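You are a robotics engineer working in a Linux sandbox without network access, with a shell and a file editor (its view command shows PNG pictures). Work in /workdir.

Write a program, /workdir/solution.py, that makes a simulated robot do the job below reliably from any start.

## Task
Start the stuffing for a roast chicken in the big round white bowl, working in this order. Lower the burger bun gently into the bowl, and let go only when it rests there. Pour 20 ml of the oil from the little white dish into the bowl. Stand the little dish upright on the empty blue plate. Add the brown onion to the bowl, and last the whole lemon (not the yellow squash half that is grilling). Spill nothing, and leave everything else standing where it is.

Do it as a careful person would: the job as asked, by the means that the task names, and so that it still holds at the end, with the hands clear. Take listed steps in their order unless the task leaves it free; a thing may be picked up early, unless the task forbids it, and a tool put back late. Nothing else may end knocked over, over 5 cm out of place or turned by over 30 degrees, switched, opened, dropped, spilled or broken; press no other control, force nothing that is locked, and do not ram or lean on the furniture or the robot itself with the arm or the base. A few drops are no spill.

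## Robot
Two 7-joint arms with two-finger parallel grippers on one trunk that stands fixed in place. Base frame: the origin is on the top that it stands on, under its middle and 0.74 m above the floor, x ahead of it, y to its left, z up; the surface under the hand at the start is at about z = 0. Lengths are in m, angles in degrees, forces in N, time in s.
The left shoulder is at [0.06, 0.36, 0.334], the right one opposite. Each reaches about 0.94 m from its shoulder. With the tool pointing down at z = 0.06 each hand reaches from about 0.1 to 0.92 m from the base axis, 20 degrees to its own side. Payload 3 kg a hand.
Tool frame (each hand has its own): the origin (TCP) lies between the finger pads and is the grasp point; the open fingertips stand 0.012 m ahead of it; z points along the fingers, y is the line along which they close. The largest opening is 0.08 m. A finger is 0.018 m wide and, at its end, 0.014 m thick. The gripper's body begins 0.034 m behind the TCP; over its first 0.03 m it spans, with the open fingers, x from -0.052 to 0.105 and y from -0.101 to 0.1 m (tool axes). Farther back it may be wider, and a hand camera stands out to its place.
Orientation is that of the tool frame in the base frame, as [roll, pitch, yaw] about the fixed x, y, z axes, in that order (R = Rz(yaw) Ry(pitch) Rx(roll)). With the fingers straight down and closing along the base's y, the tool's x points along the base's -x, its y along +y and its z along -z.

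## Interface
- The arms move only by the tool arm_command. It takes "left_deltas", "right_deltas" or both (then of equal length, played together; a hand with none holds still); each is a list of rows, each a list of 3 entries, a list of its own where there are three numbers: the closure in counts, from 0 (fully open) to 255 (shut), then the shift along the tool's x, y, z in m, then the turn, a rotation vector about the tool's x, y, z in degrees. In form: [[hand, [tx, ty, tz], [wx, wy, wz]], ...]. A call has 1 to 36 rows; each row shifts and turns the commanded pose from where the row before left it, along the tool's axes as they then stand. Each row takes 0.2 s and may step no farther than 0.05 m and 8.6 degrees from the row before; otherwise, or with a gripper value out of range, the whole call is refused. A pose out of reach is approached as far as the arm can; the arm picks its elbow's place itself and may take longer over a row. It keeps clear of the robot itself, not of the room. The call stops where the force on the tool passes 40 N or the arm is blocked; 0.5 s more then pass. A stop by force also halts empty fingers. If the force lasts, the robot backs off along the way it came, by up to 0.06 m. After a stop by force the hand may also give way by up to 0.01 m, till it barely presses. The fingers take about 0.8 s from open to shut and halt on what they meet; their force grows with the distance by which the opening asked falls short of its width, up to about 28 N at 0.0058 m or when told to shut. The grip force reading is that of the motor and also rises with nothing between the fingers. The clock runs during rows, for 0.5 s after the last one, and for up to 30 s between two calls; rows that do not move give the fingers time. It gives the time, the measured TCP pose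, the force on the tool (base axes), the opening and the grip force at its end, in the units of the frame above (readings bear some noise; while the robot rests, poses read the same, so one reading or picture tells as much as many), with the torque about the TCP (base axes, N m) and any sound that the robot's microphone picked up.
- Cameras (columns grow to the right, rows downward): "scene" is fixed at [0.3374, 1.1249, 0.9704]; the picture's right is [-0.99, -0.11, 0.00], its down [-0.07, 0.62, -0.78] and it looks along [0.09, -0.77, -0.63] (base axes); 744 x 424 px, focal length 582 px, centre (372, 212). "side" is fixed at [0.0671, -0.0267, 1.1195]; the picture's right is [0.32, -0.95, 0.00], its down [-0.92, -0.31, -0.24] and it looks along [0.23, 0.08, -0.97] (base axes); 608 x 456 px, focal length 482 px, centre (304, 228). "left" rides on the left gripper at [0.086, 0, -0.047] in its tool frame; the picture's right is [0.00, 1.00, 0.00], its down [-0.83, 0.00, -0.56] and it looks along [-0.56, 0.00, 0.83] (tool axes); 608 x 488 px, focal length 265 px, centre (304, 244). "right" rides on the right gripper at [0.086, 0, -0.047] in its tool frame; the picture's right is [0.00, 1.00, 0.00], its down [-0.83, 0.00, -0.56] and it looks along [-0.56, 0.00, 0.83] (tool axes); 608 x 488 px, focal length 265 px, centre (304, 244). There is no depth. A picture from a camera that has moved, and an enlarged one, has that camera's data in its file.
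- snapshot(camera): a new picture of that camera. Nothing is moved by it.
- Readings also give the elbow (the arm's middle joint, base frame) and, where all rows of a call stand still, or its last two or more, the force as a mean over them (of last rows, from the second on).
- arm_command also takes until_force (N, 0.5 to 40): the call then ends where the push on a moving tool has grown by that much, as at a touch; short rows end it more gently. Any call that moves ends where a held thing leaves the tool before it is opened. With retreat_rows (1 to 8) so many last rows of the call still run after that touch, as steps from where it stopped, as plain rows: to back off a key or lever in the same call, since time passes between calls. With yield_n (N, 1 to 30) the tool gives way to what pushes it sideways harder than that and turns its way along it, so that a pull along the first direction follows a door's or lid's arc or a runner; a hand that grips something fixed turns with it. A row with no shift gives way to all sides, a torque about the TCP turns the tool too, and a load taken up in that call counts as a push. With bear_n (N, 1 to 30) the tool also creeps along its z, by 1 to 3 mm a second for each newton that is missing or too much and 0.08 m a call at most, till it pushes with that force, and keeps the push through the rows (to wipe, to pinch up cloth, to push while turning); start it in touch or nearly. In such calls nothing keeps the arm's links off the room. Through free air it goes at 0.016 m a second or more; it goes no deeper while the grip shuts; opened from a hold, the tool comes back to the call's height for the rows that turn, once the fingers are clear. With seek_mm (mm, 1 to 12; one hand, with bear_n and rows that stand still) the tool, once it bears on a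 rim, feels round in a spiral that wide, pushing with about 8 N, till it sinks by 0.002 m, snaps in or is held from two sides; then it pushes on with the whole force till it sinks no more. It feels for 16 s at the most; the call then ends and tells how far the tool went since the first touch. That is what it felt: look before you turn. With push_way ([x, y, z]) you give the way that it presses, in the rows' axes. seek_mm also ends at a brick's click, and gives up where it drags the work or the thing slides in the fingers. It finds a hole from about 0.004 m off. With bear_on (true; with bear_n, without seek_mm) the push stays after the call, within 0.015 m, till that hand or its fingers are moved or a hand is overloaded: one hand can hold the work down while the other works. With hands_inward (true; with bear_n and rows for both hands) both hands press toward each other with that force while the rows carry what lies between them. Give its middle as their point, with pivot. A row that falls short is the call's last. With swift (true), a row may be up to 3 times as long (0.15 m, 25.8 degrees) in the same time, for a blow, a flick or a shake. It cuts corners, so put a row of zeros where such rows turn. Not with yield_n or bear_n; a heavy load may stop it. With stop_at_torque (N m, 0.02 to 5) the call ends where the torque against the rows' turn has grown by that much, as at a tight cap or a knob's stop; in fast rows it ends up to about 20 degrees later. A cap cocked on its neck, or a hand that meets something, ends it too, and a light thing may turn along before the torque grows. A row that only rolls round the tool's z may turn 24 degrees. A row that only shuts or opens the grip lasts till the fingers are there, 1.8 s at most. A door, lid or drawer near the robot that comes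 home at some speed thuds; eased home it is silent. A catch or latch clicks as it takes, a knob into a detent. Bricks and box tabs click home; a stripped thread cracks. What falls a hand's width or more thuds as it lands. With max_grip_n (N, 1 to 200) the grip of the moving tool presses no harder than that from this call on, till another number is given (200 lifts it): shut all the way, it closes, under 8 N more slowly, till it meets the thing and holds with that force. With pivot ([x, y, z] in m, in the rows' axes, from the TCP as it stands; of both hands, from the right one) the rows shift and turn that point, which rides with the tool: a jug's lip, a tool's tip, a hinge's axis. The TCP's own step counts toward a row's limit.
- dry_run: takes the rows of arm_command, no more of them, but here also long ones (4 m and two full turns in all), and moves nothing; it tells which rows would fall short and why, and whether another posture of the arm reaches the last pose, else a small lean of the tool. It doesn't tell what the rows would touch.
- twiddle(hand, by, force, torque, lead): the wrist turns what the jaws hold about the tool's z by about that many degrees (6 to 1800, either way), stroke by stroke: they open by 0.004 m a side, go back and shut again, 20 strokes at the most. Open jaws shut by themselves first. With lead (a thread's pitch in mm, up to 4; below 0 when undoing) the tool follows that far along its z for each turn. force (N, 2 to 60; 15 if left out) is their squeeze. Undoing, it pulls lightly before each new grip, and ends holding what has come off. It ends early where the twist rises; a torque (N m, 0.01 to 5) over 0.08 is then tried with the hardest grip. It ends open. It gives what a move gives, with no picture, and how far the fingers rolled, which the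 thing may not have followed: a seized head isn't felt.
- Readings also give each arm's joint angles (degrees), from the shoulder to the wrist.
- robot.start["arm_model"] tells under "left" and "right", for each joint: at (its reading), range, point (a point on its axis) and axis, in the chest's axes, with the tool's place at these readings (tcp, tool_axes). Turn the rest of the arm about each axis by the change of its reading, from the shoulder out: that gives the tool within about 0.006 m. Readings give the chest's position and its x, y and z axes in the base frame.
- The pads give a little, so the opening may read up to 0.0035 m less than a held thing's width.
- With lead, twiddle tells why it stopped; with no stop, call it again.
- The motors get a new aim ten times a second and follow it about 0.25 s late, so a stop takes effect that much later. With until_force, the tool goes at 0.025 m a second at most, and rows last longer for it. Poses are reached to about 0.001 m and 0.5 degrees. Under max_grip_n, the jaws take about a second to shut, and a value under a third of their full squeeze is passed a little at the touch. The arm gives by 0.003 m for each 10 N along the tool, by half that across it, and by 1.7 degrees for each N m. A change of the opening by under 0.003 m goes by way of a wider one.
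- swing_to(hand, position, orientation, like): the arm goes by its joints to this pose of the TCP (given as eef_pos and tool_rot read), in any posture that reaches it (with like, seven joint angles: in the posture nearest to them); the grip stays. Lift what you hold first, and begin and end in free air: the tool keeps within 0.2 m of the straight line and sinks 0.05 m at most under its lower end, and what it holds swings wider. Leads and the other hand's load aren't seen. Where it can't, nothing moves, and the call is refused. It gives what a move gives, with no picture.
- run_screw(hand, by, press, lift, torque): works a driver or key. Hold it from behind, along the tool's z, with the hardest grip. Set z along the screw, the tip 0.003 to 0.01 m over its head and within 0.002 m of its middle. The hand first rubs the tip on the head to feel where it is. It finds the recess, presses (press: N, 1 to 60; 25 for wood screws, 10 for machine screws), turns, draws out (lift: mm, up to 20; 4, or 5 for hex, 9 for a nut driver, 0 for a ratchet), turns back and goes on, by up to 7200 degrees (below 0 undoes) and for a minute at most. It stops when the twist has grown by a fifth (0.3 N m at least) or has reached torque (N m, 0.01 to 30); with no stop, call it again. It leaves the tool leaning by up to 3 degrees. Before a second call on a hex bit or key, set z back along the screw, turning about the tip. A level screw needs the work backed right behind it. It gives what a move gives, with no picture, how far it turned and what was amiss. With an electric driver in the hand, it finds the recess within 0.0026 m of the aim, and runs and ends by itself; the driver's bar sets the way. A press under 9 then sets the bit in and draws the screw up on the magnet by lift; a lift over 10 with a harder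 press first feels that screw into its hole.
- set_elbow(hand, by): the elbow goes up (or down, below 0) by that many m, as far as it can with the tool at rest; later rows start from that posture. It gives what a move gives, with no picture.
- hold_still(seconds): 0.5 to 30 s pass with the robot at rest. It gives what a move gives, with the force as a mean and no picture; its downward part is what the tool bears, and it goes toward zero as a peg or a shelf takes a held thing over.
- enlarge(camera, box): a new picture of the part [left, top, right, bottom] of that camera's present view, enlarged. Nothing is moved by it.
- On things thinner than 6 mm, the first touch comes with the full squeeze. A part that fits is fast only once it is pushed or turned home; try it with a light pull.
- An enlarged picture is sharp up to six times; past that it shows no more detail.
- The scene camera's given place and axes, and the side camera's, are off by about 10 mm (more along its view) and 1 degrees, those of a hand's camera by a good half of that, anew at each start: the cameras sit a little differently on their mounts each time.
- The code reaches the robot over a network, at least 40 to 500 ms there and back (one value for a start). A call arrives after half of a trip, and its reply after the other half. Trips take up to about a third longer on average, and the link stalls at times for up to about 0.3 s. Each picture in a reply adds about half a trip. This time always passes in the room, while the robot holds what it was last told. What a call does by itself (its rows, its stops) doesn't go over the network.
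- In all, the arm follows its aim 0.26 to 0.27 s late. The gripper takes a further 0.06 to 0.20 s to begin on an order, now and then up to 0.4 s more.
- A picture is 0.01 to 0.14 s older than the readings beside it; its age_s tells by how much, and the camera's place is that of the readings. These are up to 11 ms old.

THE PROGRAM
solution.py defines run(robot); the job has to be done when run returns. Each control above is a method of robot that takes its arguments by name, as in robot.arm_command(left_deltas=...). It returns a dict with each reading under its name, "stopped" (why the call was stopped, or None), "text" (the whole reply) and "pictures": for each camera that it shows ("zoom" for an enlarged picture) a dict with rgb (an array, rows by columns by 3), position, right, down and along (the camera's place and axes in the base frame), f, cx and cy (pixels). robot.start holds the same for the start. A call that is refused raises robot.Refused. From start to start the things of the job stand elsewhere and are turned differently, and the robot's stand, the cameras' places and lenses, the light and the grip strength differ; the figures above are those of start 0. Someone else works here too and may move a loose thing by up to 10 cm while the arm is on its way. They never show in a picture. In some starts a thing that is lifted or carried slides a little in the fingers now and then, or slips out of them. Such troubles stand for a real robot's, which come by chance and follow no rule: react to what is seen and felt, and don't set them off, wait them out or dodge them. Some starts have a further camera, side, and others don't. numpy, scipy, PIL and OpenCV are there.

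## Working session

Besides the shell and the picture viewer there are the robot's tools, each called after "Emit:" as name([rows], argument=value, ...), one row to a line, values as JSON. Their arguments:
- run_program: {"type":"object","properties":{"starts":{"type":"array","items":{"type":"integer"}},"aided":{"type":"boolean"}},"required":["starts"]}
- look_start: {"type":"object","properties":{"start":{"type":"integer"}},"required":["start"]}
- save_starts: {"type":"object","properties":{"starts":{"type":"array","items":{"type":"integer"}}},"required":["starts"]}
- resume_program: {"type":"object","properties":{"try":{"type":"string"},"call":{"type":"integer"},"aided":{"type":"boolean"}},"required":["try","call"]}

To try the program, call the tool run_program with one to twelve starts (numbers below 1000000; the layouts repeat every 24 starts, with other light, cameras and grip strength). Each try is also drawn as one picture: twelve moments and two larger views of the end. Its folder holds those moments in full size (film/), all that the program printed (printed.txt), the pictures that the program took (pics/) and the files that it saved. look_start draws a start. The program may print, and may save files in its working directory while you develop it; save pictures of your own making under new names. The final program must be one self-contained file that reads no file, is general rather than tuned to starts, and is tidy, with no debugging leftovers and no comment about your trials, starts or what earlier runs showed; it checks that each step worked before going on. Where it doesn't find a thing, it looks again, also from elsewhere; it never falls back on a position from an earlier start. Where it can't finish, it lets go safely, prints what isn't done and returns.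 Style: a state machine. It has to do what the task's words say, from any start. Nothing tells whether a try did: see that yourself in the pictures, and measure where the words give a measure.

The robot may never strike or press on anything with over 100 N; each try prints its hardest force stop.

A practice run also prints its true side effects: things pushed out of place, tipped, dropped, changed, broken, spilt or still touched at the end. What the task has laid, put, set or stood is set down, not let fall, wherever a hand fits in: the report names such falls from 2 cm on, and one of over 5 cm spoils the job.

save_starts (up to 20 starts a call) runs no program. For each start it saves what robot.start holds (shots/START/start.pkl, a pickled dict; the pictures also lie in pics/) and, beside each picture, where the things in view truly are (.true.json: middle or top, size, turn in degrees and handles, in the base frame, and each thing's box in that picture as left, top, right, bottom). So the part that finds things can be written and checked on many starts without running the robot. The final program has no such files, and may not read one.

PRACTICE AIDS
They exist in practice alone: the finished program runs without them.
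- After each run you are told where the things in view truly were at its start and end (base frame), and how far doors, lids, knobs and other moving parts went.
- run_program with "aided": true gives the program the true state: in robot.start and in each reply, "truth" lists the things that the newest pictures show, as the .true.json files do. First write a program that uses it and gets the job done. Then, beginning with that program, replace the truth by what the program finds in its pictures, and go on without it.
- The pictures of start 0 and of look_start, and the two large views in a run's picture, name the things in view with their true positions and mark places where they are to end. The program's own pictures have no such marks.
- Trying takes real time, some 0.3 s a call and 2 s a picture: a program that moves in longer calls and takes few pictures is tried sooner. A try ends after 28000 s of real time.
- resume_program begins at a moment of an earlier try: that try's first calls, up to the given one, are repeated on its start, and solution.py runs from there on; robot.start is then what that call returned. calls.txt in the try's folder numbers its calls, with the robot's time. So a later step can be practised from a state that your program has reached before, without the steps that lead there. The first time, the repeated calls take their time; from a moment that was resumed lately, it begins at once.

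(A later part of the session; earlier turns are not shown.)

Emit:
run_program(starts=[19,22,100,3,8,13], aided=true)

```text
start 19: the program ran to its end; ended at 551 s after 276 calls; force stops 0; side effects: none; picture: runs/038_start19/film.png
truly, at the start (base frame, m): burger bun middle [0.37, 0.028, 0.138]; white vegetable bowl middle [0.665, -0.313, 0.033], turned 159.0 degrees; white oil dish middle [0.436, -0.305, 0.015], turned -44.0 degrees; blue meat plate middle [0.63, 0.01, 0.013], turned -90.0 degrees; onion middle [0.231, 0.264, 0.039], turned 71.0 degrees; lemon middle [0.284, -0.256, 0.029]; yellow squash half middle [0.537, 0.28, 0.209], turned -90.0 degrees; barbecue sauce bottle flip lid middle [0.43, -0.64, 0.2], turned to -0.0 degrees (shut 0.0, open 150.0); thick chicken breast middle [0.608, 0.385, 0.216]; drink can middle [0.37, 0.03, 0.058], turned -90.0 degrees; lid middle [0.7, -0.63, 0.282], turned -70.0 degrees; barbecue sauce bottle middle [0.43, -0.64, 0.098], turned -10.0 degrees; salt shaker middle [0.63, -0.54, 0.044], turned -90.0 degrees; cast iron grate middle [0.615, 0.482, 0.193], turned -85.0 degrees; dial middle [0.55, -0.63, 0.048], turned to 0.0 degrees (shut 0.0, open 355.0)
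truly, at the end (base frame, m): burger bun middle [0.641, -0.334, 0.035]; white vegetable bowl middle [0.665, -0.313, 0.033], turned 159.0 degrees; white oil dish middle [0.632, 0.01, 0.021], turned -91.0 degrees; blue meat plate middle [0.63, 0.01, 0.013], turned -90.0 degrees; onion middle [0.688, -0.265, 0.054], turned 4.0 degrees; lemon middle [0.719, -0.334, 0.056]; barbecue sauce bottle flip lid middle [0.43, -0.64, 0.2], turned to -0.0 degrees (shut 0.0, open 150.0); chicken strip middle [0.598, 0.508, 0.206]; flat chicken breast middle [0.616, 0.591, 0.21]; courgette piece middle [0.533, 0.661, 0.21], turned -96.0 degrees; cast iron grate middle [0.615, 0.482, 0.193], turned -85.0 degrees; thick chicken breast middle [0.608, 0.385, 0.216]; lid middle [0.7, -0.63, 0.282], turned -70.0 degrees; courgette piece middle [0.589, 0.669, 0.212], turned -82.0 degrees; courgette piece middle [0.658, 0.689, 0.21], turned -88.0 degrees; yellow squash half middle [0.537, 0.28, 0.209], turned -90.0 degrees
truly, parts that move: barbecue sauce bottle flip lid turns from 0 (shut) to 150 (open) degrees: -0 at the start, -0 to -0 on the way, -0 at the end; dial turns from 0 (shut) to 355 (open) degrees: 0 at the start, 0 to 0 on the way, 0 at the end
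The job is done. setbacks 1

start 22: the program ran to its end; ended at 491 s after 272 calls; force stops 0; side effects: none; picture: runs/038_start22/film.png
truly, at the start (base frame, m): burger bun middle [0.37, 0.028, 0.138]; white vegetable bowl middle [0.598, -0.267, 0.033], turned 100.0 degrees; white oil dish middle [0.237, -0.571, 0.015], turned -114.0 degrees; blue meat plate middle [0.63, 0.01, 0.013], turned -90.0 degrees; onion middle [0.242, 0.184, 0.039], turned -67.0 degrees; lemon middle [0.354, -0.277, 0.029]; barbecue sauce bottle flip lid middle [0.43, -0.64, 0.2], turned to -0.0 degrees (shut 0.0, open 150.0); yellow squash half middle [0.537, 0.28, 0.209], turned -90.0 degrees; barbecue sauce bottle middle [0.43, -0.64, 0.098], turned -10.0 degrees; lid middle [0.7, -0.63, 0.282], turned -70.0 degrees; dial middle [0.55, -0.63, 0.048], turned to 0.0 degrees (shut 0.0, open 355.0); salt shaker middle [0.63, -0.54, 0.044], turned -90.0 degrees; kitchen timer middle [0.55, -0.63, 0.017], turned -90.0 degrees; olive oil bottle middle [0.7, -0.63, 0.144], turned -70.0 degrees; thick chicken breast middle [0.608, 0.385, 0.216]; drink can middle [0.37, 0.03, 0.058], turned -90.0 degrees
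truly, at the end (base frame, m): burger bun middle [0.584, -0.294, 0.035]; white vegetable bowl middle [0.602, -0.267, 0.033], turned 102.0 degrees; white oil dish middle [0.632, 0.011, 0.021], turned 176.0 degrees; blue meat plate middle [0.63, 0.01, 0.013], turned -90.0 degrees; onion middle [0.618, -0.216, 0.055], turned -127.0 degrees; lemon middle [0.659, -0.275, 0.047]; barbecue sauce bottle flip lid middle [0.43, -0.64, 0.2], turned to -0.0 degrees (shut 0.0, open 150.0); chicken strip middle [0.598, 0.508, 0.206]; flat chicken breast middle [0.616, 0.591, 0.21]; courgette piece middle [0.533, 0.661, 0.21], turned -96.0 degrees; cast iron grate middle [0.615, 0.482, 0.193], turned -85.0 degrees; thick chicken breast middle [0.608, 0.385, 0.216]; lid middle [0.7, -0.63, 0.282], turned -70.0 degrees; courgette piece middle [0.589, 0.669, 0.212], turned -82.0 degrees; yellow squash half middle [0.537, 0.28, 0.209], turned -90.0 degrees; gas grill middle [0.615, 0.482, 0.103], turned -85.0 degrees
truly, parts that move: barbecue sauce bottle flip lid turns from 0 (shut) to 150 (open) degrees: -0 at the start, -0 to -0 on the way, -0 at the end; dial turns from 0 (shut) to 355 (open) degrees: 0 at the start, 0 to 0 on the way, 0 at the end
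The job is done. setbacks 1

start 100: the program ran to its end; ended at 693 s after 330 calls; force stops 0; side effects: none; picture: runs/038_start100/film.png
truly, at the start (base frame, m): burger bun middle [0.37, 0.128, 0.138]; white vegetable bowl middle [0.651, -0.263, 0.033], turned 103.0 degrees; white oil dish middle [0.459, -0.219, 0.015], turned 176.0 degrees; blue meat plate middle [0.63, 0.11, 0.013], turned -90.0 degrees; onion middle [0.27, 0.253, 0.039], turned 36.0 degrees; lemon middle [0.426, -0.073, 0.029]; yellow squash half middle [0.537, 0.38, 0.209], turned -90.0 degrees; thick chicken breast middle [0.608, 0.485, 0.216]; drink can middle [0.37, 0.13, 0.058], turned -90.0 degrees; lid middle [0.7, -0.53, 0.282], turned -70.0 degrees; barbecue sauce bottle flip lid middle [0.43, -0.54, 0.2], turned to -0.0 degrees (shut 0.0, open 150.0); salt shaker middle [0.63, -0.44, 0.044], turned -90.0 degrees; pepper mill middle [0.72, -0.45, 0.09], turned -90.0 degrees; barbecue sauce bottle middle [0.43, -0.54, 0.098], turned -10.0 degrees; olive oil bottle middle [0.7, -0.53, 0.144], turned -70.0 degrees; cast iron grate middle [0.615, 0.582, 0.193], turned -85.0 degrees
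truly, at the end (base frame, m): burger bun middle [0.619, -0.283, 0.038]; white vegetable bowl middle [0.651, -0.263, 0.033], turned 103.0 degrees; white oil dish middle [0.632, 0.111, 0.021], turned 135.0 degrees; blue meat plate middle [0.63, 0.11, 0.013], turned -90.0 degrees; onion middle [0.69, -0.264, 0.05], turned 144.0 degrees; lemon middle [0.644, -0.211, 0.055]; thick chicken breast middle [0.608, 0.485, 0.216]; barbecue sauce bottle flip lid middle [0.43, -0.54, 0.2], turned to -0.0 degrees (shut 0.0, open 150.0); chicken strip middle [0.599, 0.608, 0.206]; yellow squash half middle [0.537, 0.38, 0.209], turned -90.0 degrees; cast iron grate middle [0.615, 0.582, 0.193], turned -85.0 degrees; lid middle [0.7, -0.53, 0.282], turned -70.0 degrees; flat chicken breast middle [0.616, 0.691, 0.21]; courgette piece middle [0.533, 0.761, 0.21], turned -96.0 degrees; courgette piece middle [0.589, 0.769, 0.212], turned -82.0 degrees; gas grill middle [0.615, 0.582, 0.103], turned -85.0 degrees
truly, parts that move: barbecue sauce bottle flip lid turns from 0 (shut) to 150 (open) degrees: -0 at the start, -0 to -0 on the way, -0 at the end; dial turns from 0 (shut) to 355 (open) degrees: 0 at the start, 0 to 0 on the way, 0 at the end
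The job is done. setbacks 2

start 3: the program ran to its end; ended at 784 s after 446 calls; force stops 0; side effects: spilled 11 ml or g; something was spilt; picture: runs/038_start3/film.png
truly, at the start (base frame, m): burger bun middle [0.32, 0.178, 0.138]; white vegetable bowl middle [0.532, -0.129, 0.033], turned 9.0 degrees; white oil dish middle [0.274, -0.183, 0.015], turned 156.0 degrees; blue meat plate middle [0.58, 0.16, 0.013], turned -90.0 degrees; onion middle [0.257, 0.411, 0.039], turned -143.0 degrees; lemon middle [0.197, -0.06, 0.029]; yellow squash half middle [0.487, 0.43, 0.209], turned -90.0 degrees; thick chicken breast middle [0.558, 0.535, 0.216]; pepper mill middle [0.67, -0.4, 0.09], turned -90.0 degrees; short tongs middle [0.818, 0.254, 0.019], turned 175.0 degrees; cast iron grate middle [0.565, 0.632, 0.193], turned -85.0 degrees; olive oil bottle middle [0.65, -0.48, 0.144], turned -70.0 degrees; salt shaker middle [0.58, -0.39, 0.044], turned -90.0 degrees
truly, at the end (base frame, m): burger bun middle [0.504, -0.139, 0.034]; white vegetable bowl middle [0.532, -0.129, 0.033], turned 9.0 degrees; white oil dish middle [0.583, 0.16, 0.021], turned -57.0 degrees; blue meat plate middle [0.58, 0.16, 0.013], turned -90.0 degrees; onion middle [0.576, -0.1, 0.054], turned 130.0 degrees; lemon middle [0.571, -0.174, 0.055]; thick chicken breast middle [0.558, 0.535, 0.216]; yellow squash half middle [0.487, 0.43, 0.209], turned -90.0 degrees; chicken strip middle [0.548, 0.658, 0.206]; lid middle [0.65, -0.48, 0.282], turned -70.0 degrees; cast iron grate middle [0.565, 0.632, 0.193], turned -85.0 degrees; barbecue sauce bottle flip lid middle [0.38, -0.49, 0.2], turned to -0.0 degrees (shut 0.0, open 150.0); flat chicken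 breast middle [0.566, 0.741, 0.21]; gas grill middle [0.565, 0.632, 0.103], turned -85.0 degrees; courgette piece middle [0.483, 0.811, 0.21], turned -96.0 degrees; courgette piece middle [0.539, 0.819, 0.212], turned -82.0 degrees
truly, parts that move: barbecue sauce bottle flip lid turns from 0 (shut) to 150 (open) degrees: -0 at the start, -0 to -0 on the way, -0 at the end; dial turns from 0 (shut) to 355 (open) degrees: 0 at the start, 0 to 0 on the way, 0 at the end
The job is done. setbacks 5

start 8: the program ran to its end; ended at 562 s after 282 calls; force stops 0; side effects: none; picture: runs/038_start8/film.png
truly, at the start (base frame, m): burger bun middle [0.32, 0.128, 0.138]; white vegetable bowl middle [0.622, -0.178, 0.033], turned -20.0 degrees; white oil dish middle [0.28, -0.414, 0.015], turned 81.0 degrees; blue meat plate middle [0.58, 0.11, 0.013], turned -90.0 degrees; onion middle [0.261, 0.407, 0.039], turned 17.0 degrees; lemon middle [0.337, -0.171, 0.029]; yellow squash half middle [0.487, 0.38, 0.209], turned -90.0 degrees; barbecue sauce bottle flip lid middle [0.38, -0.54, 0.2], turned to -0.0 degrees (shut 0.0, open 150.0); lid middle [0.65, -0.53, 0.282], turned -70.0 degrees; drink can middle [0.32, 0.13, 0.058], turned -90.0 degrees; thick chicken breast middle [0.558, 0.485, 0.216]; salt shaker middle [0.58, -0.44, 0.044], turned -90.0 degrees; pepper mill middle [0.67, -0.45, 0.09], turned -90.0 degrees; barbecue sauce bottle middle [0.38, -0.54, 0.098], turned -10.0 degrees; olive oil bottle middle [0.65, -0.53, 0.144], turned -70.0 degrees; dial middle [0.5, -0.53, 0.048], turned to 0.0 degrees (shut 0.0, open 355.0)
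truly, at the end (base frame, m): burger bun middle [0.59, -0.177, 0.035]; white vegetable bowl middle [0.623, -0.176, 0.033], turned -21.0 degrees; white oil dish middle [0.58, 0.106, 0.021], turned -117.0 degrees; blue meat plate middle [0.58, 0.11, 0.013], turned -90.0 degrees; onion middle [0.663, -0.192, 0.048], turned 51.0 degrees; lemon middle [0.649, -0.125, 0.046]; thick chicken breast middle [0.558, 0.485, 0.216]; chicken strip middle [0.548, 0.608, 0.206]; lid middle [0.65, -0.53, 0.282], turned -70.0 degrees; barbecue sauce bottle flip lid middle [0.38, -0.54, 0.2], turned to -0.0 degrees (shut 0.0, open 150.0); cast iron grate middle [0.565, 0.582, 0.193], turned -85.0 degrees; yellow squash half middle [0.487, 0.38, 0.209], turned -90.0 degrees; flat chicken breast middle [0.566, 0.691, 0.21]; courgette piece middle [0.483, 0.761, 0.21], turned -96.0 degrees; courgette piece middle [0.539, 0.769, 0.212], turned -82.0 degrees; gas grill middle [0.565, 0.582, 0.103], turned -85.0 degrees
truly, parts that move: barbecue sauce bottle flip lid turns from 0 (shut) to 150 (open) degrees: -0 at the start, -0 to -0 on the way, -0 at the end; dial turns from 0 (shut) to 355 (open) degrees: 0 at the start, 0 to 0 on the way, 0 at the end
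The job is done. setbacks 1

start 13: the program ran to its end; ended at 251 s after 120 calls; force stops 0; side effects: oil dish is still touched; picture: runs/038_start13/film.png
truly, at the start (base frame, m): burger bun middle [0.32, 0.128, 0.138]; white vegetable bowl middle [0.635, -0.192, 0.033], turned 18.0 degrees; white oil dish middle [0.207, -0.305, 0.015], turned 88.0 degrees; blue meat plate middle [0.58, 0.11, 0.013], turned -90.0 degrees; onion middle [0.171, 0.228, 0.039], turned -25.0 degrees; lemon middle [0.384, -0.221, 0.029]; barbecue sauce bottle flip lid middle [0.38, -0.54, 0.2], turned to -0.0 degrees (shut 0.0, open 150.0); lid middle [0.65, -0.53, 0.282], turned -70.0 degrees; yellow squash half middle [0.487, 0.38, 0.209], turned -90.0 degrees; salt shaker middle [0.58, -0.44, 0.044], turned -90.0 degrees; barbecue sauce bottle middle [0.38, -0.54, 0.098], turned -10.0 degrees; pepper mill middle [0.67, -0.45, 0.09], turned -90.0 degrees; dial middle [0.5, -0.53, 0.048], turned to 0.0 degrees (shut 0.0, open 355.0); olive oil bottle middle [0.65, -0.53, 0.144], turned -70.0 degrees; kitchen timer middle [0.5, -0.53, 0.017], turned -90.0 degrees; thick chicken breast middle [0.558, 0.485, 0.216]
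truly, at the end (base frame, m): burger bun middle [0.616, -0.215, 0.035]; white vegetable bowl middle [0.635, -0.192, 0.033], turned 18.0 degrees; white oil dish middle [0.209, -0.295, 0.191], turned 85.0 degrees; blue meat plate middle [0.58, 0.11, 0.013], turned -90.0 degrees; onion middle [0.171, 0.228, 0.039], turned -25.0 degrees; lemon middle [0.384, -0.221, 0.029]; lid middle [0.65, -0.53, 0.282], turned -70.0 degrees; barbecue sauce bottle flip lid middle [0.38, -0.54, 0.2], turned to -0.0 degrees (shut 0.0, open 150.0); barbecue sauce bottle middle [0.38, -0.54, 0.098], turned -10.0 degrees; dial middle [0.5, -0.53, 0.048], turned to 0.0 degrees (shut 0.0, open 355.0); drink can middle [0.32, 0.13, 0.058], turned -90.0 degrees; kitchen timer middle [0.5, -0.53, 0.017], turned -90.0 degrees; salt shaker middle [0.58, -0.44, 0.044], turned -90.0 degrees; olive oil bottle middle [0.65, -0.53, 0.144], turned -70.0 degrees
truly, parts that move: barbecue sauce bottle flip lid turns from 0 (shut) to 150 (open) degrees: -0 at the start, -0 to -0 on the way, -0 at the end; dial turns from 0 (shut) to 355 (open) degrees: 0 at the start, 0 to 0 on the way, 0 at the end
Not done: the oil is not poured; the dish is not on the plate; the onion is not in the bowl; the lemon is not in the bowl setbacks 6
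```

```bash
cd /workdir; awk '/todo=\[.oil/{f=1} f' runs/038_start13/log.txt | cut -c1-260 | head -90
```

```text
== pick #67 t=154 todo=['oil']
    #68 158s arm_ r (546,-294,459) gap 46.9/0.1 F[0.6, 0.2, 0.5] J(19,-13,-10,114,-2,79,50)  
    #69 163s swin r (445,-630,500) gap 46.9/0.1 F[-0.4, -0.8, -0.5] J(-36,-15,-1,110,4,87,-112)  
    #70 167s swin l (351,-187,460) gap 79.8/0.1 F[-0.4, 0.7, -0.7] J(61,31,2,53,-1,116,0)  
    #71 168s hold l (351,-187,460) gap 79.8/0.1 F[-0.14, 0.02, 0.44] J(61,31,2,53,-1,116,0)  
   oil None keep None
   oil None keep None
   look dish #72 at(206,-304,0) q1.00 err(-1,1,0) 
   FAKE dish (38,69,0)
   plan left best 0.89 took 0.89 end (223,-200,29) (-150,0,16)
    #74 176s arm_ l (208,-174,135) gap 20.0/0.1 F[-0.1, -0.1, 0.4] J(69,16,4,136,-21,13,-57)  
    #75 177s hold l (208,-174,135) gap 20.0/0.1 F[-0.04, -0.32, 0.07] J(69,16,4,136,-21,13,-57)  
   oil 35.6 keep None
   oil 32.3 keep None
   look dish #76 at(206,-306,0) q0.99 err(-1,-1,0) MOVED(-38,-70,0)
== pick #76 t=177 todo=['oil']
    #77 182s arm_ l (319,-129,459) gap 20.0/0.1 F[-0.7, 0.9, -0.9] J(55,-2,7,102,0,80,-88)  
    #78 185s swin l (352,-188,460) gap 20.0/0.1 F[-0.6, -0.2, 0.9] J(63,32,-2,51,1,117,0)  
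    #79 186s hold l (352,-188,460) gap 20.0/0.0 F[-0.3, 0.12, 0.1] J(63,32,-2,51,1,117,0)  
   oil None keep None
   oil None keep None
   look dish #80 at(206,-305,0) q1.00 err(-1,0,0) 
   plan left best 0.94 took 0.94 end (220,-267,29) (-200,0,16)
    #82 195s arm_ l (230,-239,135) gap 20.0/0.1 F[-0.3, -0.7, -0.3] J(56,26,18,121,6,22,-134)  
    #83 196s hold l (230,-239,135) gap 20.0/0.0 F[-0.23, 0.54, -0.25] J(56,26,18,121,6,22,-134)  
   oil 34.1 keep None
   oil 36.9 keep None
   look dish #84 at(206,-305,0) q1.00 err(-1,0,0) 
    #85 200s arm_ l (223,-258,63) gap 20.0/0.0 F[0.3, -0.2, 0.8] J(59,37,16,116,2,16,-132)  
    #86 201s hold l (223,-258,63) gap 20.0/0.0 F[0.22, 0.11, 0.14] J(59,37,16,116,2,16,-132)  
   oil 34.5 keep None
   oil 34.5 keep None
   look dish #87 at(205,-305,0) q0.95 err(-2,0,0) 
    #88 205s arm_ l (219,-268,29) gap 20.0/0.2 F[0.2, -0.6, -0.8] J(61,42,14,112,3,14,-132)  
    #89 207s arm_ l (219,-268,29) gap 5.0/0.0 F[-0.11, -0.09, -0.09] J(61,42,14,112,3,14,-132)  
    #90 209s arm_ l (218,-268,29) gap 3.4/9.0 F[-0.32, 0.16, 0.0] J(61,42,14,112,3,14,-132)  
    #91 212s hold l (218,-268,29) gap 3.4/9.0 F[-0.32, -0.04, -0.09] J(61,42,14,112,3,14,-132)  
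    #92 216s arm_ l (219,-268,109) gap 3.4/9.0 F[0.1, -0.2, -1.8] J(59,32,16,115,3,21,-131)  
      truth dish (207,-305,15)->(205,-305,95)  inhand(0,35,25)
   watch #93 true(-1,34,26) tilt 0 held(0,35,24) tilt 0.1
== pour #93 t=216 todo=['oil']
   FAKE bowl (32,-30,0)
   DRY: left hand would fall short: row 10 (row 10: the arm is stretched; short by 0.005 m and 4.0 degrees; no clear posture reaches the last pose from here; it does with the tool turned by [-10.0, -28.0, 0.0] degrees about the base axes)
   DRY: left hand would fall short: row 10 (row 10: the arm is stretched; short by 0.007 m and 5.0 degrees; no clear posture reaches the last pose from here; it does with the tool turned by [-13.0, -26.0, -6.0] degrees about the base axes)
pour: no way there is clear and in reach
== recover #95 t=216 todo=['oil']
    #96 220s hold l (219,-268,110) gap 3.4/8.5 F[0.11, -0.24, -1.11] J(59,32,16,115,3,21,-131)  
    #97 224s arm_ l (223,-258,205) gap 3.4/9.0 F[0.5, 0.1, -1.2] J(56,20,19,117,6,31,-132)  
      truth dish (205,-305,95)->(210,-295,191) tilt 1 inhand(0,34,25)
== pour #97 t=224 todo=['oil']
   DRY: left hand would fall short: row 9 (row 9: the arm is stretched; short by 0.005 m and 4.0 degrees; no clear posture reaches the last pose from here; it does with the tool turned by [-10.0, -28.0, 0.0] degrees about the base axes)
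   DRY: left hand would fall short: row 10 (row 10: the arm is stretched; short by 0.005 m and 5.0 degrees; no clear posture reaches the last pose from here; it does with the tool turned by [-13.0, -26.0, -6.0] degrees about the base axes)
pour: no way there is clear and in reach
== recover #99 t=224 todo=['oil']
    #100 228s hold l (223,-258,206) gap 3.4/9.7 F[0.23, -0.08, -0.84] J(56,20,19,117,6,31,-132)  
    #101 229s arm_ l (223,-258,206) gap 3.4/9.1 F[0.1, 0.3, -0.1] J(56,20,19,117,6,31,-132)  
== pour #101 t=229 todo=['oil']
   DRY: left hand would fall short: row 9 (row 9: the arm is stretched; short by 0.005 m and 4.0 degrees; no clear posture reaches the last pose from here; it does with the tool turned by [-10.0, -28.0, 0.0] degrees about the base axes)
   DRY: left hand would fall short: row 10 (row 10: the arm is stretched; short by 0.005 m and 5.0 degrees; no clear posture reaches the last pose from here; it does with the tool turned by [-13.0, -26.0, -6.0] degrees about the base axes)
pour: no way there is clear and in reach
== recover #103 t=229 todo=['oil']
    #104 232s hold l (223,-258,206) gap 3.4/9.1 F[-0.17, -0.2, -1.05] J(56,20,19,117,6,31,-132)  
    #105 233s arm_ l (223,-258,206) gap 3.4/9.4 F[0.3, 0.1, -1.5] J(56,20,19,117,6,31,-132)  
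== pour #105 t=233 todo=['oil']
   DRY: left hand would fall short: row 9 (row 9: the arm is stretched; short by 0.005 m and 4.0 degrees; no clear posture reaches the last pose from here; it does with the tool turned by [-10.0, -28.0, 0.0] degrees about the base axes)
   DRY: left hand would fall short: row 10 (row 10: the arm is stretched; short by 0.005 m and 5.0 degrees; no clear posture reaches the last pose from here; it does with the tool turned by [-13.0, -26.0, -6.0] degrees about the base axes)
pour: no way there is clear and in reach
== recover #107 t=233 todo=['oil']
    #108 237s hold l (223,-258,206) gap 3.4/9.1 F[-0.04, -0.09, -1.34] J(56,20,19,117,6,31,-132)  
    #109 238s arm_ l (223,-258,206) gap 3.4/9.0 F[-0.4, -0.8, -1.1] J(56,20,19,117,6,31,-132)  
== pour #109 t=238 todo=['oil']
   DRY: left hand would fall short: row 9 (row 9: the arm is stretched; short by 0.005 m and 4.0 degrees; no clear posture reaches the last pose from here; it does with the tool turned by [-10.0, -28.0, 0.0] degrees about the base axes)
   DRY: left hand would fall short: row 10 (row 10: the arm is stretched; short by 0.006 m and 5.0 degrees; no clear posture reaches the last pose from here; it does with the tool turned by [-13.0, -26.0, -6.0] degrees about the base axes)
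pour: no way there is clear and in reach
== recover #111 t=238 todo=['oil']
    #112 241s hold l (223,-258,206) gap 3.4/8.8 F[0.06, -0.1, -1.16] J(56,20,19,117,6,31,-132)  
    #113 243s arm_ l (223,-258,206) gap 3.4/9.5 F[0.9, -0.1, -1.7] J(56,20,19,117,6,31,-132)  
== pour #113 t=243 todo=['oil']
   DRY: left hand would fall short: row 9 (row 9: the arm is stretched; short by 0.005 m and 4.0 degrees; no clear posture reaches the last pose from here; it does with the tool turned by [-10.0, -28.0, 0.0] degrees about the base axes)
   DRY: left hand would fall short: row 10 (row 10: the arm is stretched; short by 0.006 m and 5.0 degrees; no clear posture reaches the last pose from here; it does with the tool turned by [-13.0, -26.0, -6.0] degrees about the base axes)
pour: no way there is clear and in reach
== recover #115 t=243 todo=['oil']
    #116 246s hold l (223,-258,206) gap 3.4/8.8 F[0.08, -0.04, -0.86] J(56,20,19,117,6,31,-132)  
    #117 247s arm_ l (223,-258,206) gap 3.4/9.1 F[0.7, 0.4, -1.1] J(56,20,19,117,6,31,-132)  
== pour #117 t=247 todo=['oil']
   DRY: left hand would fall short: row 9 (row 9: the arm is stretched; short by 0.005 m and 4.0 degrees; no clear posture reaches the last pose from here; it does with the tool turned by [-10.0, -28.0, 0.0] degrees about the base axes)
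   DRY: left hand would fall short: row 10 (row 10: the arm is stretched; short by 0.005 m and 5.0 degrees; no clear posture reaches the last pose from here; it does with the tool turned by [-13.0, -26.0, -6.0] degrees about the base axes)
pour: no way there is clear and in reach
== give_up #119 t=247 todo=['oil']
== put_back #119 t=247 todo=['oil']
```

```bash
cd /workdir; for s in 3 100; do echo "--- $s"; grep -v "^    #\|truth \|   oil\|plan " runs/038_start$s/log.txt | cut -c1-150 | grep -v "look .* err([-0-9],\|look .* err(-[0-9],.*) $" | head -120; done
```

```text
--- 3
== survey #0 t=0 todo=['bun']
== pick #19 t=21 todo=['bun']
   FAKE bun (28,-69,0)
== pick #27 t=41 todo=['bun']
== lay_bun #46 t=75 todo=['bun']
   FAKE bowl (27,-48,0)
== lay_bun #50 t=81 todo=['bun']
      TRUTH bun (501,-140,44)->(508,-138,44)  
      TRUTH bun (508,-138,44)->(505,-140,35)  
== inspect #67 t=117 todo=['bun']
== pick #69 t=118 todo=['oil']
   FAKE dish (20,39,0)
== pick #77 t=130 todo=['oil']
pick: the dish is not between the fingers
== recover #93 t=158 todo=['oil']
== survey #100 t=177 todo=['oil']
== pick #119 t=196 todo=['oil']
pick: the oil in the dish is not to be seen
== recover #132 t=222 todo=['oil']
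== survey #138 t=240 todo=['oil']
== pick #157 t=260 todo=['oil']
pick: the oil in the dish is not to be seen
== recover #170 t=289 todo=['oil']
== survey #176 t=306 todo=['oil']
== pick #195 t=326 todo=['oil']
   look dish #204 NOT SEEN
== seek #204 t=351 todo=['oil']
== pick #207 t=356 todo=['oil']
   look dish #220 NOT SEEN
pick: the oil in the dish is not to be seen
== recover #225 t=380 todo=['oil']
== survey #231 t=399 todo=['oil']
== pick #250 t=420 todo=['oil']
   watch #267 true(0,-35,25) tilt 0 held(2,-35,23) tilt 0.4
== pour #267 t=457 todo=['oil']
   FAKE bowl (-66,-58,0)
   watch #272 true(-1,-35,25) tilt 0 held(1,-36,23) tilt 0.4
== pour #272 t=472 todo=['oil']
   watch #276 true(-1,-35,25) tilt 1 held(0,-37,24) tilt 0.3
   watch #279 true(-1,-34,25) tilt 1 held(1,-35,23) tilt 0.4
   watch #282 true(-1,-34,26) tilt 38 held(1,-35,23) tilt 38.0
   watch #287 true(-2,-35,25) tilt 1 held(1,-35,23) tilt 0.1
== stand_dish #287 t=510 todo=['dish']
   FAKE plate (-77,57,0)
   watch #291 true(-1,-36,25) tilt 1 held(1,-36,23) tilt 0.3
== stand_dish #291 t=520 todo=['dish']
   watch #295 true(-2,-35,27) tilt 1 held(1,-35,24) tilt 0.9
   watch #298 true(-1,-35,27) tilt 1 held(0,-35,25) tilt 2.6
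stand_dish: FAKE drop
== recover #299 t=532 todo=['dish']
== survey #305 t=549 todo=['dish']
== pick #324 t=568 todo=['dish']
   look dish #336 NOT SEEN
   watch #346 true(0,35,26) tilt 0 held(0,35,25) tilt 0.5
== stand_dish #346 t=606 todo=['dish']
   watch #350 true(0,34,25) tilt 1 held(0,35,25) tilt 0.2
   watch #353 true(0,35,27) tilt 1 held(0,35,25) tilt 0.2
== inspect #358 t=625 todo=['dish']
== pick #360 t=626 todo=['onion']
   FAKE onion (41,-3,0)
== pick #368 t=642 todo=['onion']
== add #383 t=672 todo=['onion']
   FAKE bowl (-64,37,0)
== add #388 t=689 todo=['onion']
      TRUTH onion (588,-105,62)->(581,-106,57) tilt 38 
      TRUTH onion (581,-106,57)->(578,-102,56) tilt 39 
== inspect #400 t=706 todo=['onion']
== pick #402 t=707 todo=['lemon']
   FAKE lemon (70,-4,0)
== pick #410 t=723 todo=['lemon']
== add #425 t=751 todo=['lemon']
   FAKE bowl (-63,73,0)
   look bowl #429 at(531,-128,0) q0.95 err(-1,1,0) MOVED(62,-73,0)
== add #429 t=760 todo=['lemon']
      TRUTH onion (578,-102,56)->(576,-100,54) tilt 38 
      TRUTH lemon (563,-186,74)->(568,-177,58)  
      TRUTH lemon (568,-177,58)->(571,-174,55)  
== inspect #442 t=777 todo=['lemon']
   look lemon #444 at(570,-175,65) q1.00 err(-1,-1,10) MOVED(8,11,-11)
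== give_up #444 t=778 todo=[]
== finish #444 t=778 todo=[]
The job is done.
--- 100
== survey #0 t=0 todo=['bun']
== pick #19 t=27 todo=['bun']
   FAKE bun (58,-10,0)
   look bun #27 at(368,131,139) q1.00 err(-2,3,1) MOVED(-60,13,0)
== pick #27 t=51 todo=['bun']
== lay_bun #44 t=87 todo=['bun']
   FAKE bowl (12,82,0)
   look bowl #48 at(650,-262,0) q0.79 err(-1,1,0) MOVED(-12,-81,0)
== lay_bun #48 t=95 todo=['bun']
      TRUTH bun (620,-279,44)->(624,-277,44)  
      TRUTH bun (624,-277,44)->(627,-275,45)  
      TRUTH bun (627,-275,45)->(625,-277,46)  
      TRUTH bun (625,-277,46)->(619,-281,39)  
== inspect #63 t=135 todo=['bun']
== pick #65 t=136 todo=['oil']
   FAKE dish (-47,48,0)
== pick #73 t=150 todo=['oil']
   watch #90 true(0,35,24) tilt 0 held(-1,35,26) tilt 1.1
== pour #90 t=182 todo=['oil']
   FAKE bowl (-49,22,0)
   watch #94 true(0,34,25) tilt 1 held(0,34,24) tilt 0.9
   look bowl #94 at(649,-263,0) q0.90 err(-2,0,0) MOVED(50,-22,0)
== pour #94 t=190 todo=['oil']
   watch #98 true(0,34,25) tilt 0 held(0,34,24) tilt 0.3
   watch #101 true(0,35,24) tilt 0 held(0,34,24) tilt 0.3
   watch #104 true(0,35,25) tilt 26 held(-1,34,26) tilt 26.7
   watch #109 true(0,35,25) tilt 0 held(0,34,24) tilt 0.1
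== stand_dish #109 t=231 todo=['dish']
   FAKE plate (-31,-29,0)
   watch #113 true(0,34,24) tilt 0 held(0,34,24) tilt 0.4
== stand_dish #113 t=240 todo=['dish']
   watch #117 true(0,34,25) tilt 0 held(0,34,24) tilt 0.0
   watch #120 true(0,34,25) tilt 0 held(0,34,24) tilt 0.1
stand_dish: FAKE drop
== recover #121 t=254 todo=['dish']
== survey #127 t=275 todo=['dish']
== pick #146 t=302 todo=['dish']
      TRUTH dish (630,110,21)->(638,112,21)  
pick: the fingers did not shut snugly on the dish
== recover #179 t=370 todo=['dish']
== survey #185 t=389 todo=['dish']
== pick #204 t=414 todo=['dish']
   watch #221 true(-1,-35,24) tilt 0 held(-1,-34,25) tilt 1.5
== stand_dish #221 t=458 todo=['dish']
   watch #225 true(0,-34,25) tilt 1 held(0,-34,24) tilt 1.3
   watch #228 true(-1,-34,25) tilt 1 held(0,-34,23) tilt 1.3
== inspect #233 t=483 todo=['dish']
== pick #235 t=485 todo=['onion']
   FAKE onion (-85,19,0)
== pick #243 t=502 todo=['onion']
== add #258 t=540 todo=['onion']
   FAKE bowl (-54,20,0)
   look bowl #263 at(650,-263,0) q0.91 err(-1,0,0) MOVED(55,-20,0)
== add #263 t=559 todo=['onion']
   look bowl #271 NOT SEEN
      TRUTH onion (692,-259,53)->(689,-261,50) tilt 66 
== inspect #280 t=593 todo=['onion']
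== pick #282 t=594 todo=['lemon']
   FAKE lemon (-59,-18,0)
   look lemon #290 at(421,-76,35) q1.00 err(-5,-3,6) MOVED(55,16,6)
== pick #290 t=613 todo=['lemon']
== add #305 t=646 todo=['lemon']
   FAKE bowl (-75,-28,0)
== add #309 t=655 todo=['lemon']
   look bowl #317 NOT SEEN
      TRUTH lemon (639,-206,67)->(641,-210,58)  
      TRUTH onion (689,-261,50)->(690,-264,50) tilt 67 
      TRUTH lemon (641,-210,58)->(644,-211,55)  
== inspect #326 t=685 todo=['lemon']
== finish #328 t=687 todo=[]
The job is done.
```

```bash
cd /workdir; tail -8 runs/038_start13/log.txt | cut -c1-300; echo; awk '/== pick #146/{f=1} /== recover #179/{f=0} f' runs/038_start100/log.txt | cut -c1-130; echo; awk '/== pick #77/{f=1} /== pour #267/{f=0} f' runs/038_start3/log.txt | grep -v "swin\|hold" | grep "oil\|look\|plan\|STOP\|truth\|==" | cut -c1-150
```

```text
   DRY: left hand would fall short: row 9 (row 9: the arm is stretched; short by 0.005 m and 4.0 degrees; no clear posture reaches the last pose from here; it does with the tool turned by [-10.0, -28.0, 0.0] degrees about the base axes)
   DRY: left hand would fall short: row 10 (row 10: the arm is stretched; short by 0.005 m and 5.0 degrees; no clear posture reaches the last pose from here; it does with the tool turned by [-13.0, -26.0, -6.0] degrees about the base axes)
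pour: no way there is clear and in reach
== give_up #119 t=247 todo=['oil']
== put_back #119 t=247 todo=['oil']
    #120 251s arm_ l (223,-258,206) gap 3.4/8.6 F[-0.4, -0.3, -1.4] J(56,20,19,117,6,31,-132)  
give_up: the arm fell short
Not done: the oil is not poured; the dish is not on the plate; the onion is not in the bowl; the lemon is not in the bowl

== pick #146 t=302 todo=['dish']
    #147 314s swin r (444,-629,500) gap 79.8/0.0 F[-0.2, 1.3, -0.2] J(-36,-15,-1,110,4,87,-112)  
    #148 320s swin l (628,113,460) gap 79.8/0.0 F[0.2, 0.2, -0.1] J(24,31,-1,52,1,116,0)  
    #149 321s hold l (628,113,460) gap 79.8/0.1 F[-0.09, -0.05, 0.02] J(24,31,-1,52,1,116,0)  
   oil 10.9 keep 15.2
   oil 4.3 keep 15.2
   look dish #150 at(630,112,6) q1.00 err(0,2,0) 
   plan left best 0.58 took 0.58 end (616,73,35) (-20,0,16)
    #152 327s arm_ l (605,46,139) gap 20.5/0.0 F[0.3, -0.3, 0.3] J(35,30,-2,106,-20,50,27)  
    #153 328s hold l (605,46,140) gap 20.5/0.0 F[0.08, -0.06, -0.05] J(35,30,-2,106,-20,50,27)  
   oil 13.4 keep 15.2
   oil 10.7 keep 15.2
   look dish #154 at(630,111,6) q1.00 err(0,1,0) 
    #155 331s arm_ l (613,64,70) gap 20.5/0.0 F[0.0, 0.6, 0.6] J(33,37,-3,106,-21,42,27)  
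    #156 332s hold l (613,63,70) gap 20.5/0.0 F[-0.17, -0.05, -0.05] J(33,37,-3,106,-21,42,27)  
   oil 15.8 keep 15.2
   oil 12.1 keep 15.2
   look dish #157 at(639,113,0) q0.96 err(9,3,0) 
    #158 336s arm_ l (625,76,30) gap 20.5/0.2 F[0.1, 0.2, -0.2] J(32,42,-4,104,-22,39,28)  
    #159 338s arm_ l (625,75,30) gap 9.4/7.6 F[-0.04, 0.32, -0.02] J(33,43,-4,103,-22,39,28)  
      TRUTH dish (630,110,21)->(638,112,21)  
    #160 339s arm_ l (625,75,30) gap 9.4/7.5 F[-0.14, 0.24, 0.15] J(33,43,-4,103,-22,39,28)  
    #161 341s hold l (625,75,30) gap 9.4/7.3 F[-0.18, 0.14, 0.18] J(33,43,-4,103,-22,39,28)  
    #162 342s arm_ l (625,75,30) gap 9.4/7.0 F[0.0, 0.22, 0.1] J(33,43,-4,103,-22,39,28)  
    #163 345s hold l (625,75,30) gap 9.4/7.1 F[-0.23, 0.01, 0.14] J(33,43,-4,103,-22,39,28)  
    #164 346s arm_ l (625,75,30) gap 19.8/0.1 F[-0.12, 0.01, 0.01] J(33,43,-4,103,-22,39,28)  
    #165 347s arm_ l (625,75,31) gap 19.8/0.1 F[0.3, -0.4, 0.6] J(33,42,-4,103,-22,39,28)  
    #166 349s arm_ l (625,75,31) gap 9.1/9.3 F[0.28, 0.07, -0.17] J(33,42,-4,103,-22,39,28)  
    #167 350s arm_ l (625,75,31) gap 9.1/9.4 F[-0.15, 0.43, -0.05] J(33,42,-4,103,-22,39,28)  
    #168 353s hold l (625,75,31) gap 9.1/8.7 F[0.08, 0.18, 0.21] J(33,42,-4,103,-22,39,28)  
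    #169 354s arm_ l (625,75,31) gap 9.1/8.5 F[0.24, 0.07, 0.02] J(33,42,-4,103,-22,39,28)  
    #170 356s hold l (625,75,31) gap 9.1/8.7 F[0.01, 0.14, -0.07] J(33,42,-4,103,-22,39,28)  
    #171 357s arm_ l (625,75,31) gap 20.0/0.0 F[0.28, 0.15, 0.07] J(33,42,-4,103,-22,39,28)  
    #172 359s arm_ l (624,74,32) gap 20.0/0.1 F[-0.5, 0.0, -0.4] J(33,42,-4,103,-22,39,28)  
    #173 361s arm_ l (624,74,32) gap 8.2/17.0 F[0.2, 0.13, 0.03] J(33,42,-4,103,-22,39,28)  
    #174 362s arm_ l (624,74,32) gap 8.1/16.8 F[-0.13, 0.32, -0.12] J(33,42,-4,103,-22,39,28)  
    #175 364s hold l (624,74,32) gap 8.1/17.2 F[0.1, -0.04, 0.05] J(33,42,-4,103,-22,39,28)  
    #176 365s arm_ l (624,74,32) gap 8.1/16.8 F[0.01, -0.07, 0.0] J(33,42,-4,103,-22,39,28)  
    #177 368s hold l (624,74,32) gap 8.1/17.0 F[-0.13, 0.02, -0.07] J(33,42,-4,103,-22,39,28)  
    #178 369s arm_ l (624,74,32) gap 20.0/0.1 F[0.09, -0.19, -0.28] J(33,42,-4,103,-22,39,28)  
    #179 370s arm_ l (625,74,33) gap 20.0/0.1 F[0.1, -0.5, -0.4] J(33,42,-4,103,-22,40,28)  
pick: the fingers did not shut snugly on the dish

== pick #77 t=130 todo=['oil']
   oil None keep None
   oil None keep None
   look dish #81 at(274,-183,0) q1.00 err(0,0,0) 
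   plan left best 0.38 took 0.38 end (281,-223,29) (10,0,16)
   oil 34.8 keep None
   oil 35.2 keep None
   look dish #85 at(274,-183,0) q0.97 err(0,0,0) 
   oil 34.1 keep None
   oil 33.7 keep None
   look dish #88 at(274,-183,0) q0.91 err(0,0,0) 
    #90 151s arm_ l (282,-221,29) gap 5.0/0.3 F[-0.06, 0.08, 0.56] J(41,53,34,92,-34,63,99) STOP stopped in row 1 (left hand): the held thing left the
    #93 158s arm_ l (282,-222,93) gap 0.0/0.0 F[0.2, 0.1, 0.7] J(40,46,36,94,-31,67,98) STOP stopped in row 12 (left hand): the held thing left the to
      truth dish (274,-183,15)->(278,-203,15)  inhand(0,-3,80)
== recover #93 t=158 todo=['oil']
== survey #100 t=177 todo=['oil']
== pick #119 t=196 todo=['oil']
   oil 21.5 keep 14.5
   oil None keep 14.5
   look dish #123 at(271,-200,0) q1.00 err(-7,3,0) 
   plan left best 0.40 took 0.40 end (236,-180,29) (-120,0,16)
   oil None keep 14.5
   oil None keep 14.5
   look dish #128 at(272,-201,0) q1.00 err(-6,2,0) 
   oil None keep 14.5
   oil None keep 14.5
   look dish #132 at(273,-202,0) q0.84 err(-5,1,0) 
pick: the oil in the dish is not to be seen
== recover #132 t=222 todo=['oil']
== survey #138 t=240 todo=['oil']
== pick #157 t=260 todo=['oil']
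   oil 26.2 keep 14.5
   oil None keep 14.5
   look dish #161 at(272,-203,0) q1.00 err(-6,0,0) 
   plan left best 0.44 took 0.44 end (292,-168,29) (-210,0,16)
   oil None keep 14.5
   oil None keep 14.5
   look dish #166 at(273,-203,0) q1.00 err(-5,0,0) 
   oil None keep 14.5
   oil None keep 14.5
   look dish #170 at(273,-203,0) q0.88 err(-5,0,0) 
pick: the oil in the dish is not to be seen
== recover #170 t=289 todo=['oil']
== survey #176 t=306 todo=['oil']
== pick #195 t=326 todo=['oil']
   oil 20.5 keep 14.5
   oil None keep 14.5
   look dish #199 at(276,-201,0) q1.00 err(-2,2,0) 
   plan left best 0.61 took 0.61 end (283,-242,29) (-170,0,-16)
   look dish #204 NOT SEEN
== seek #204 t=351 todo=['oil']
   oil 19.0 keep 14.5
   oil None keep 14.5
   look dish #207 at(278,-196,0) q1.00 err(0,7,0) 
== pick #207 t=356 todo=['oil']
   oil 22.3 keep 14.5
   oil None keep 14.5
   look dish #211 at(277,-198,0) q1.00 err(-1,5,0) 
   plan left best 0.65 took 0.65 end (309,-224,29) (50,0,16)
   oil None keep 14.5
   oil None keep 14.5
   look dish #216 at(277,-199,0) q0.86 err(-1,4,0) 
   look dish #220 NOT SEEN
   oil None keep 14.5
   oil None keep 14.5
   look dish #224 at(276,-200,0) q0.86 err(-2,3,0) 
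pick: the oil in the dish is not to be seen
== recover #225 t=380 todo=['oil']
== survey #231 t=399 todo=['oil']
== pick #250 t=420 todo=['oil']
   oil None keep 14.5
   oil None keep 14.5
   look dish #254 at(276,-202,0) q1.00 err(-2,1,0) 
   plan left best 0.67 took 0.67 end (283,-162,29) (-10,0,-16)
   oil 25.1 keep 14.5
   oil 25.1 keep 14.5
   look dish #258 at(276,-203,0) q1.00 err(-2,0,0) 
   oil 25.1 keep 14.5
   oil 24.4 keep 14.5
   look dish #261 at(277,-204,0) q0.97 err(-1,-1,0) 
      truth dish (278,-203,15)->(279,-202,94)  inhand(0,-34,25)
```

```bash
cd /workdir; ls runs/038_start3/pics | head -100 | tr '\n' ' '; cat dev/tile.py; grep -n "snapshot" runs/038_start3/calls.txt | sed -n 24,45p | cut -c1-100
```

```text
000_left.json 000_left.png 000_right.json 000_right.png 000_scene.json 000_scene.png 000_side.json 000_side.png 003_left.json 003_left.png 004_right.json 004_right.png 007_left.json 007_left.png 008_right.json 008_right.png 010_left.json 010_left.png 011_right.json 011_right.png 014_left.json 014_left.png 015_right.json 015_right.png 018_left.json 018_left.png 019_right.json 019_right.png 021_left.json 021_left.png 022_right.json 022_right.png 028_left.json 028_left.png 033_left.json 033_left.png 038_left.json 038_left.png 043_left.json 043_left.png 046_left.json 046_left.png 062_left.json 062_left.png 066_left.json 066_left.png 067_right.json 067_right.png 071_left.json 071_left.png 086_left.json 086_left.png 091_left.json 091_left.png 096_left.json 096_left.png 100_left.json 100_left.png 105_left.json 105_left.png 108_left.json 108_left.png 127_left.json 127_left.png 128_right.json 128_right.png 130_left.json 130_left.png 131_right.json 131_right.png 133_left.json 133_left.png 134_right.json 134_right.png 136_left.json 136_left.png 137_right.json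 137_right.png 140_left.json 140_left.png 141_right.json 141_right.png 143_left.json 143_left.png 144_right.json 144_right.png 149_left.json 149_left.png 154_left.json 154_left.png 155_right.json 155_right.png 158_left.json 158_left.png 159_right.json 159_right.png 169_left.json 169_left.png 170_right.json 170_right.png import sys
from PIL import Image, ImageDraw
out=sys.argv[1]; cols=int(sys.argv[2]); sc=float(sys.argv[3]); fs=sys.argv[4:]
ims=[Image.open(f).convert('RGB') for f in fs]
ims=[i.resize((int(i.width*sc),int(i.height*sc)),Image.LANCZOS) for i in ims]
w=max(i.width for i in ims); h=max(i.height for i in ims)
W=Image.new('RGB',(w*cols,h*((len(ims)+cols-1)//cols)))
for k,(i,f) in enumerate(zip(ims,fs)):
    ImageDraw.Draw(i).text((3,3),'/'.join(f.split('/')[-3::2]),fill=(255,0,0)); W.paste(i,((k%cols)*w,(k//cols)*h))
W.save(out)
77:77 130.3 s snapshot
81:81 136.4 s snapshot
85:85 143.7 s snapshot
88:88 146.9 s snapshot
103:103 179.9 s snapshot
104:104 180.0 s snapshot
106:106 182.3 s snapshot
107:107 182.5 s snapshot
109:109 184.8 s snapshot
110:110 184.9 s snapshot
112:112 187.5 s snapshot
113:113 187.6 s snapshot
115:115 192.8 s snapshot
116:116 193.0 s snapshot
118:118 195.7 s snapshot
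119:119 195.8 s snapshot
123:123 213.1 s snapshot
127:127 219.0 s snapshot
128:128 219.3 s snapshot
131:131 222.6 s snapshot
132:132 222.8 s snapshot
141:141 242.4 s snapshot
```

```bash
cd /workdir; P=runs/038_start3/pics; python3 dev/tile.py dev/v.png 2 1 $P/105_left.png $P/149_left.png $P/154_left.png $P/158_left.png
```

```text
(no output)
```

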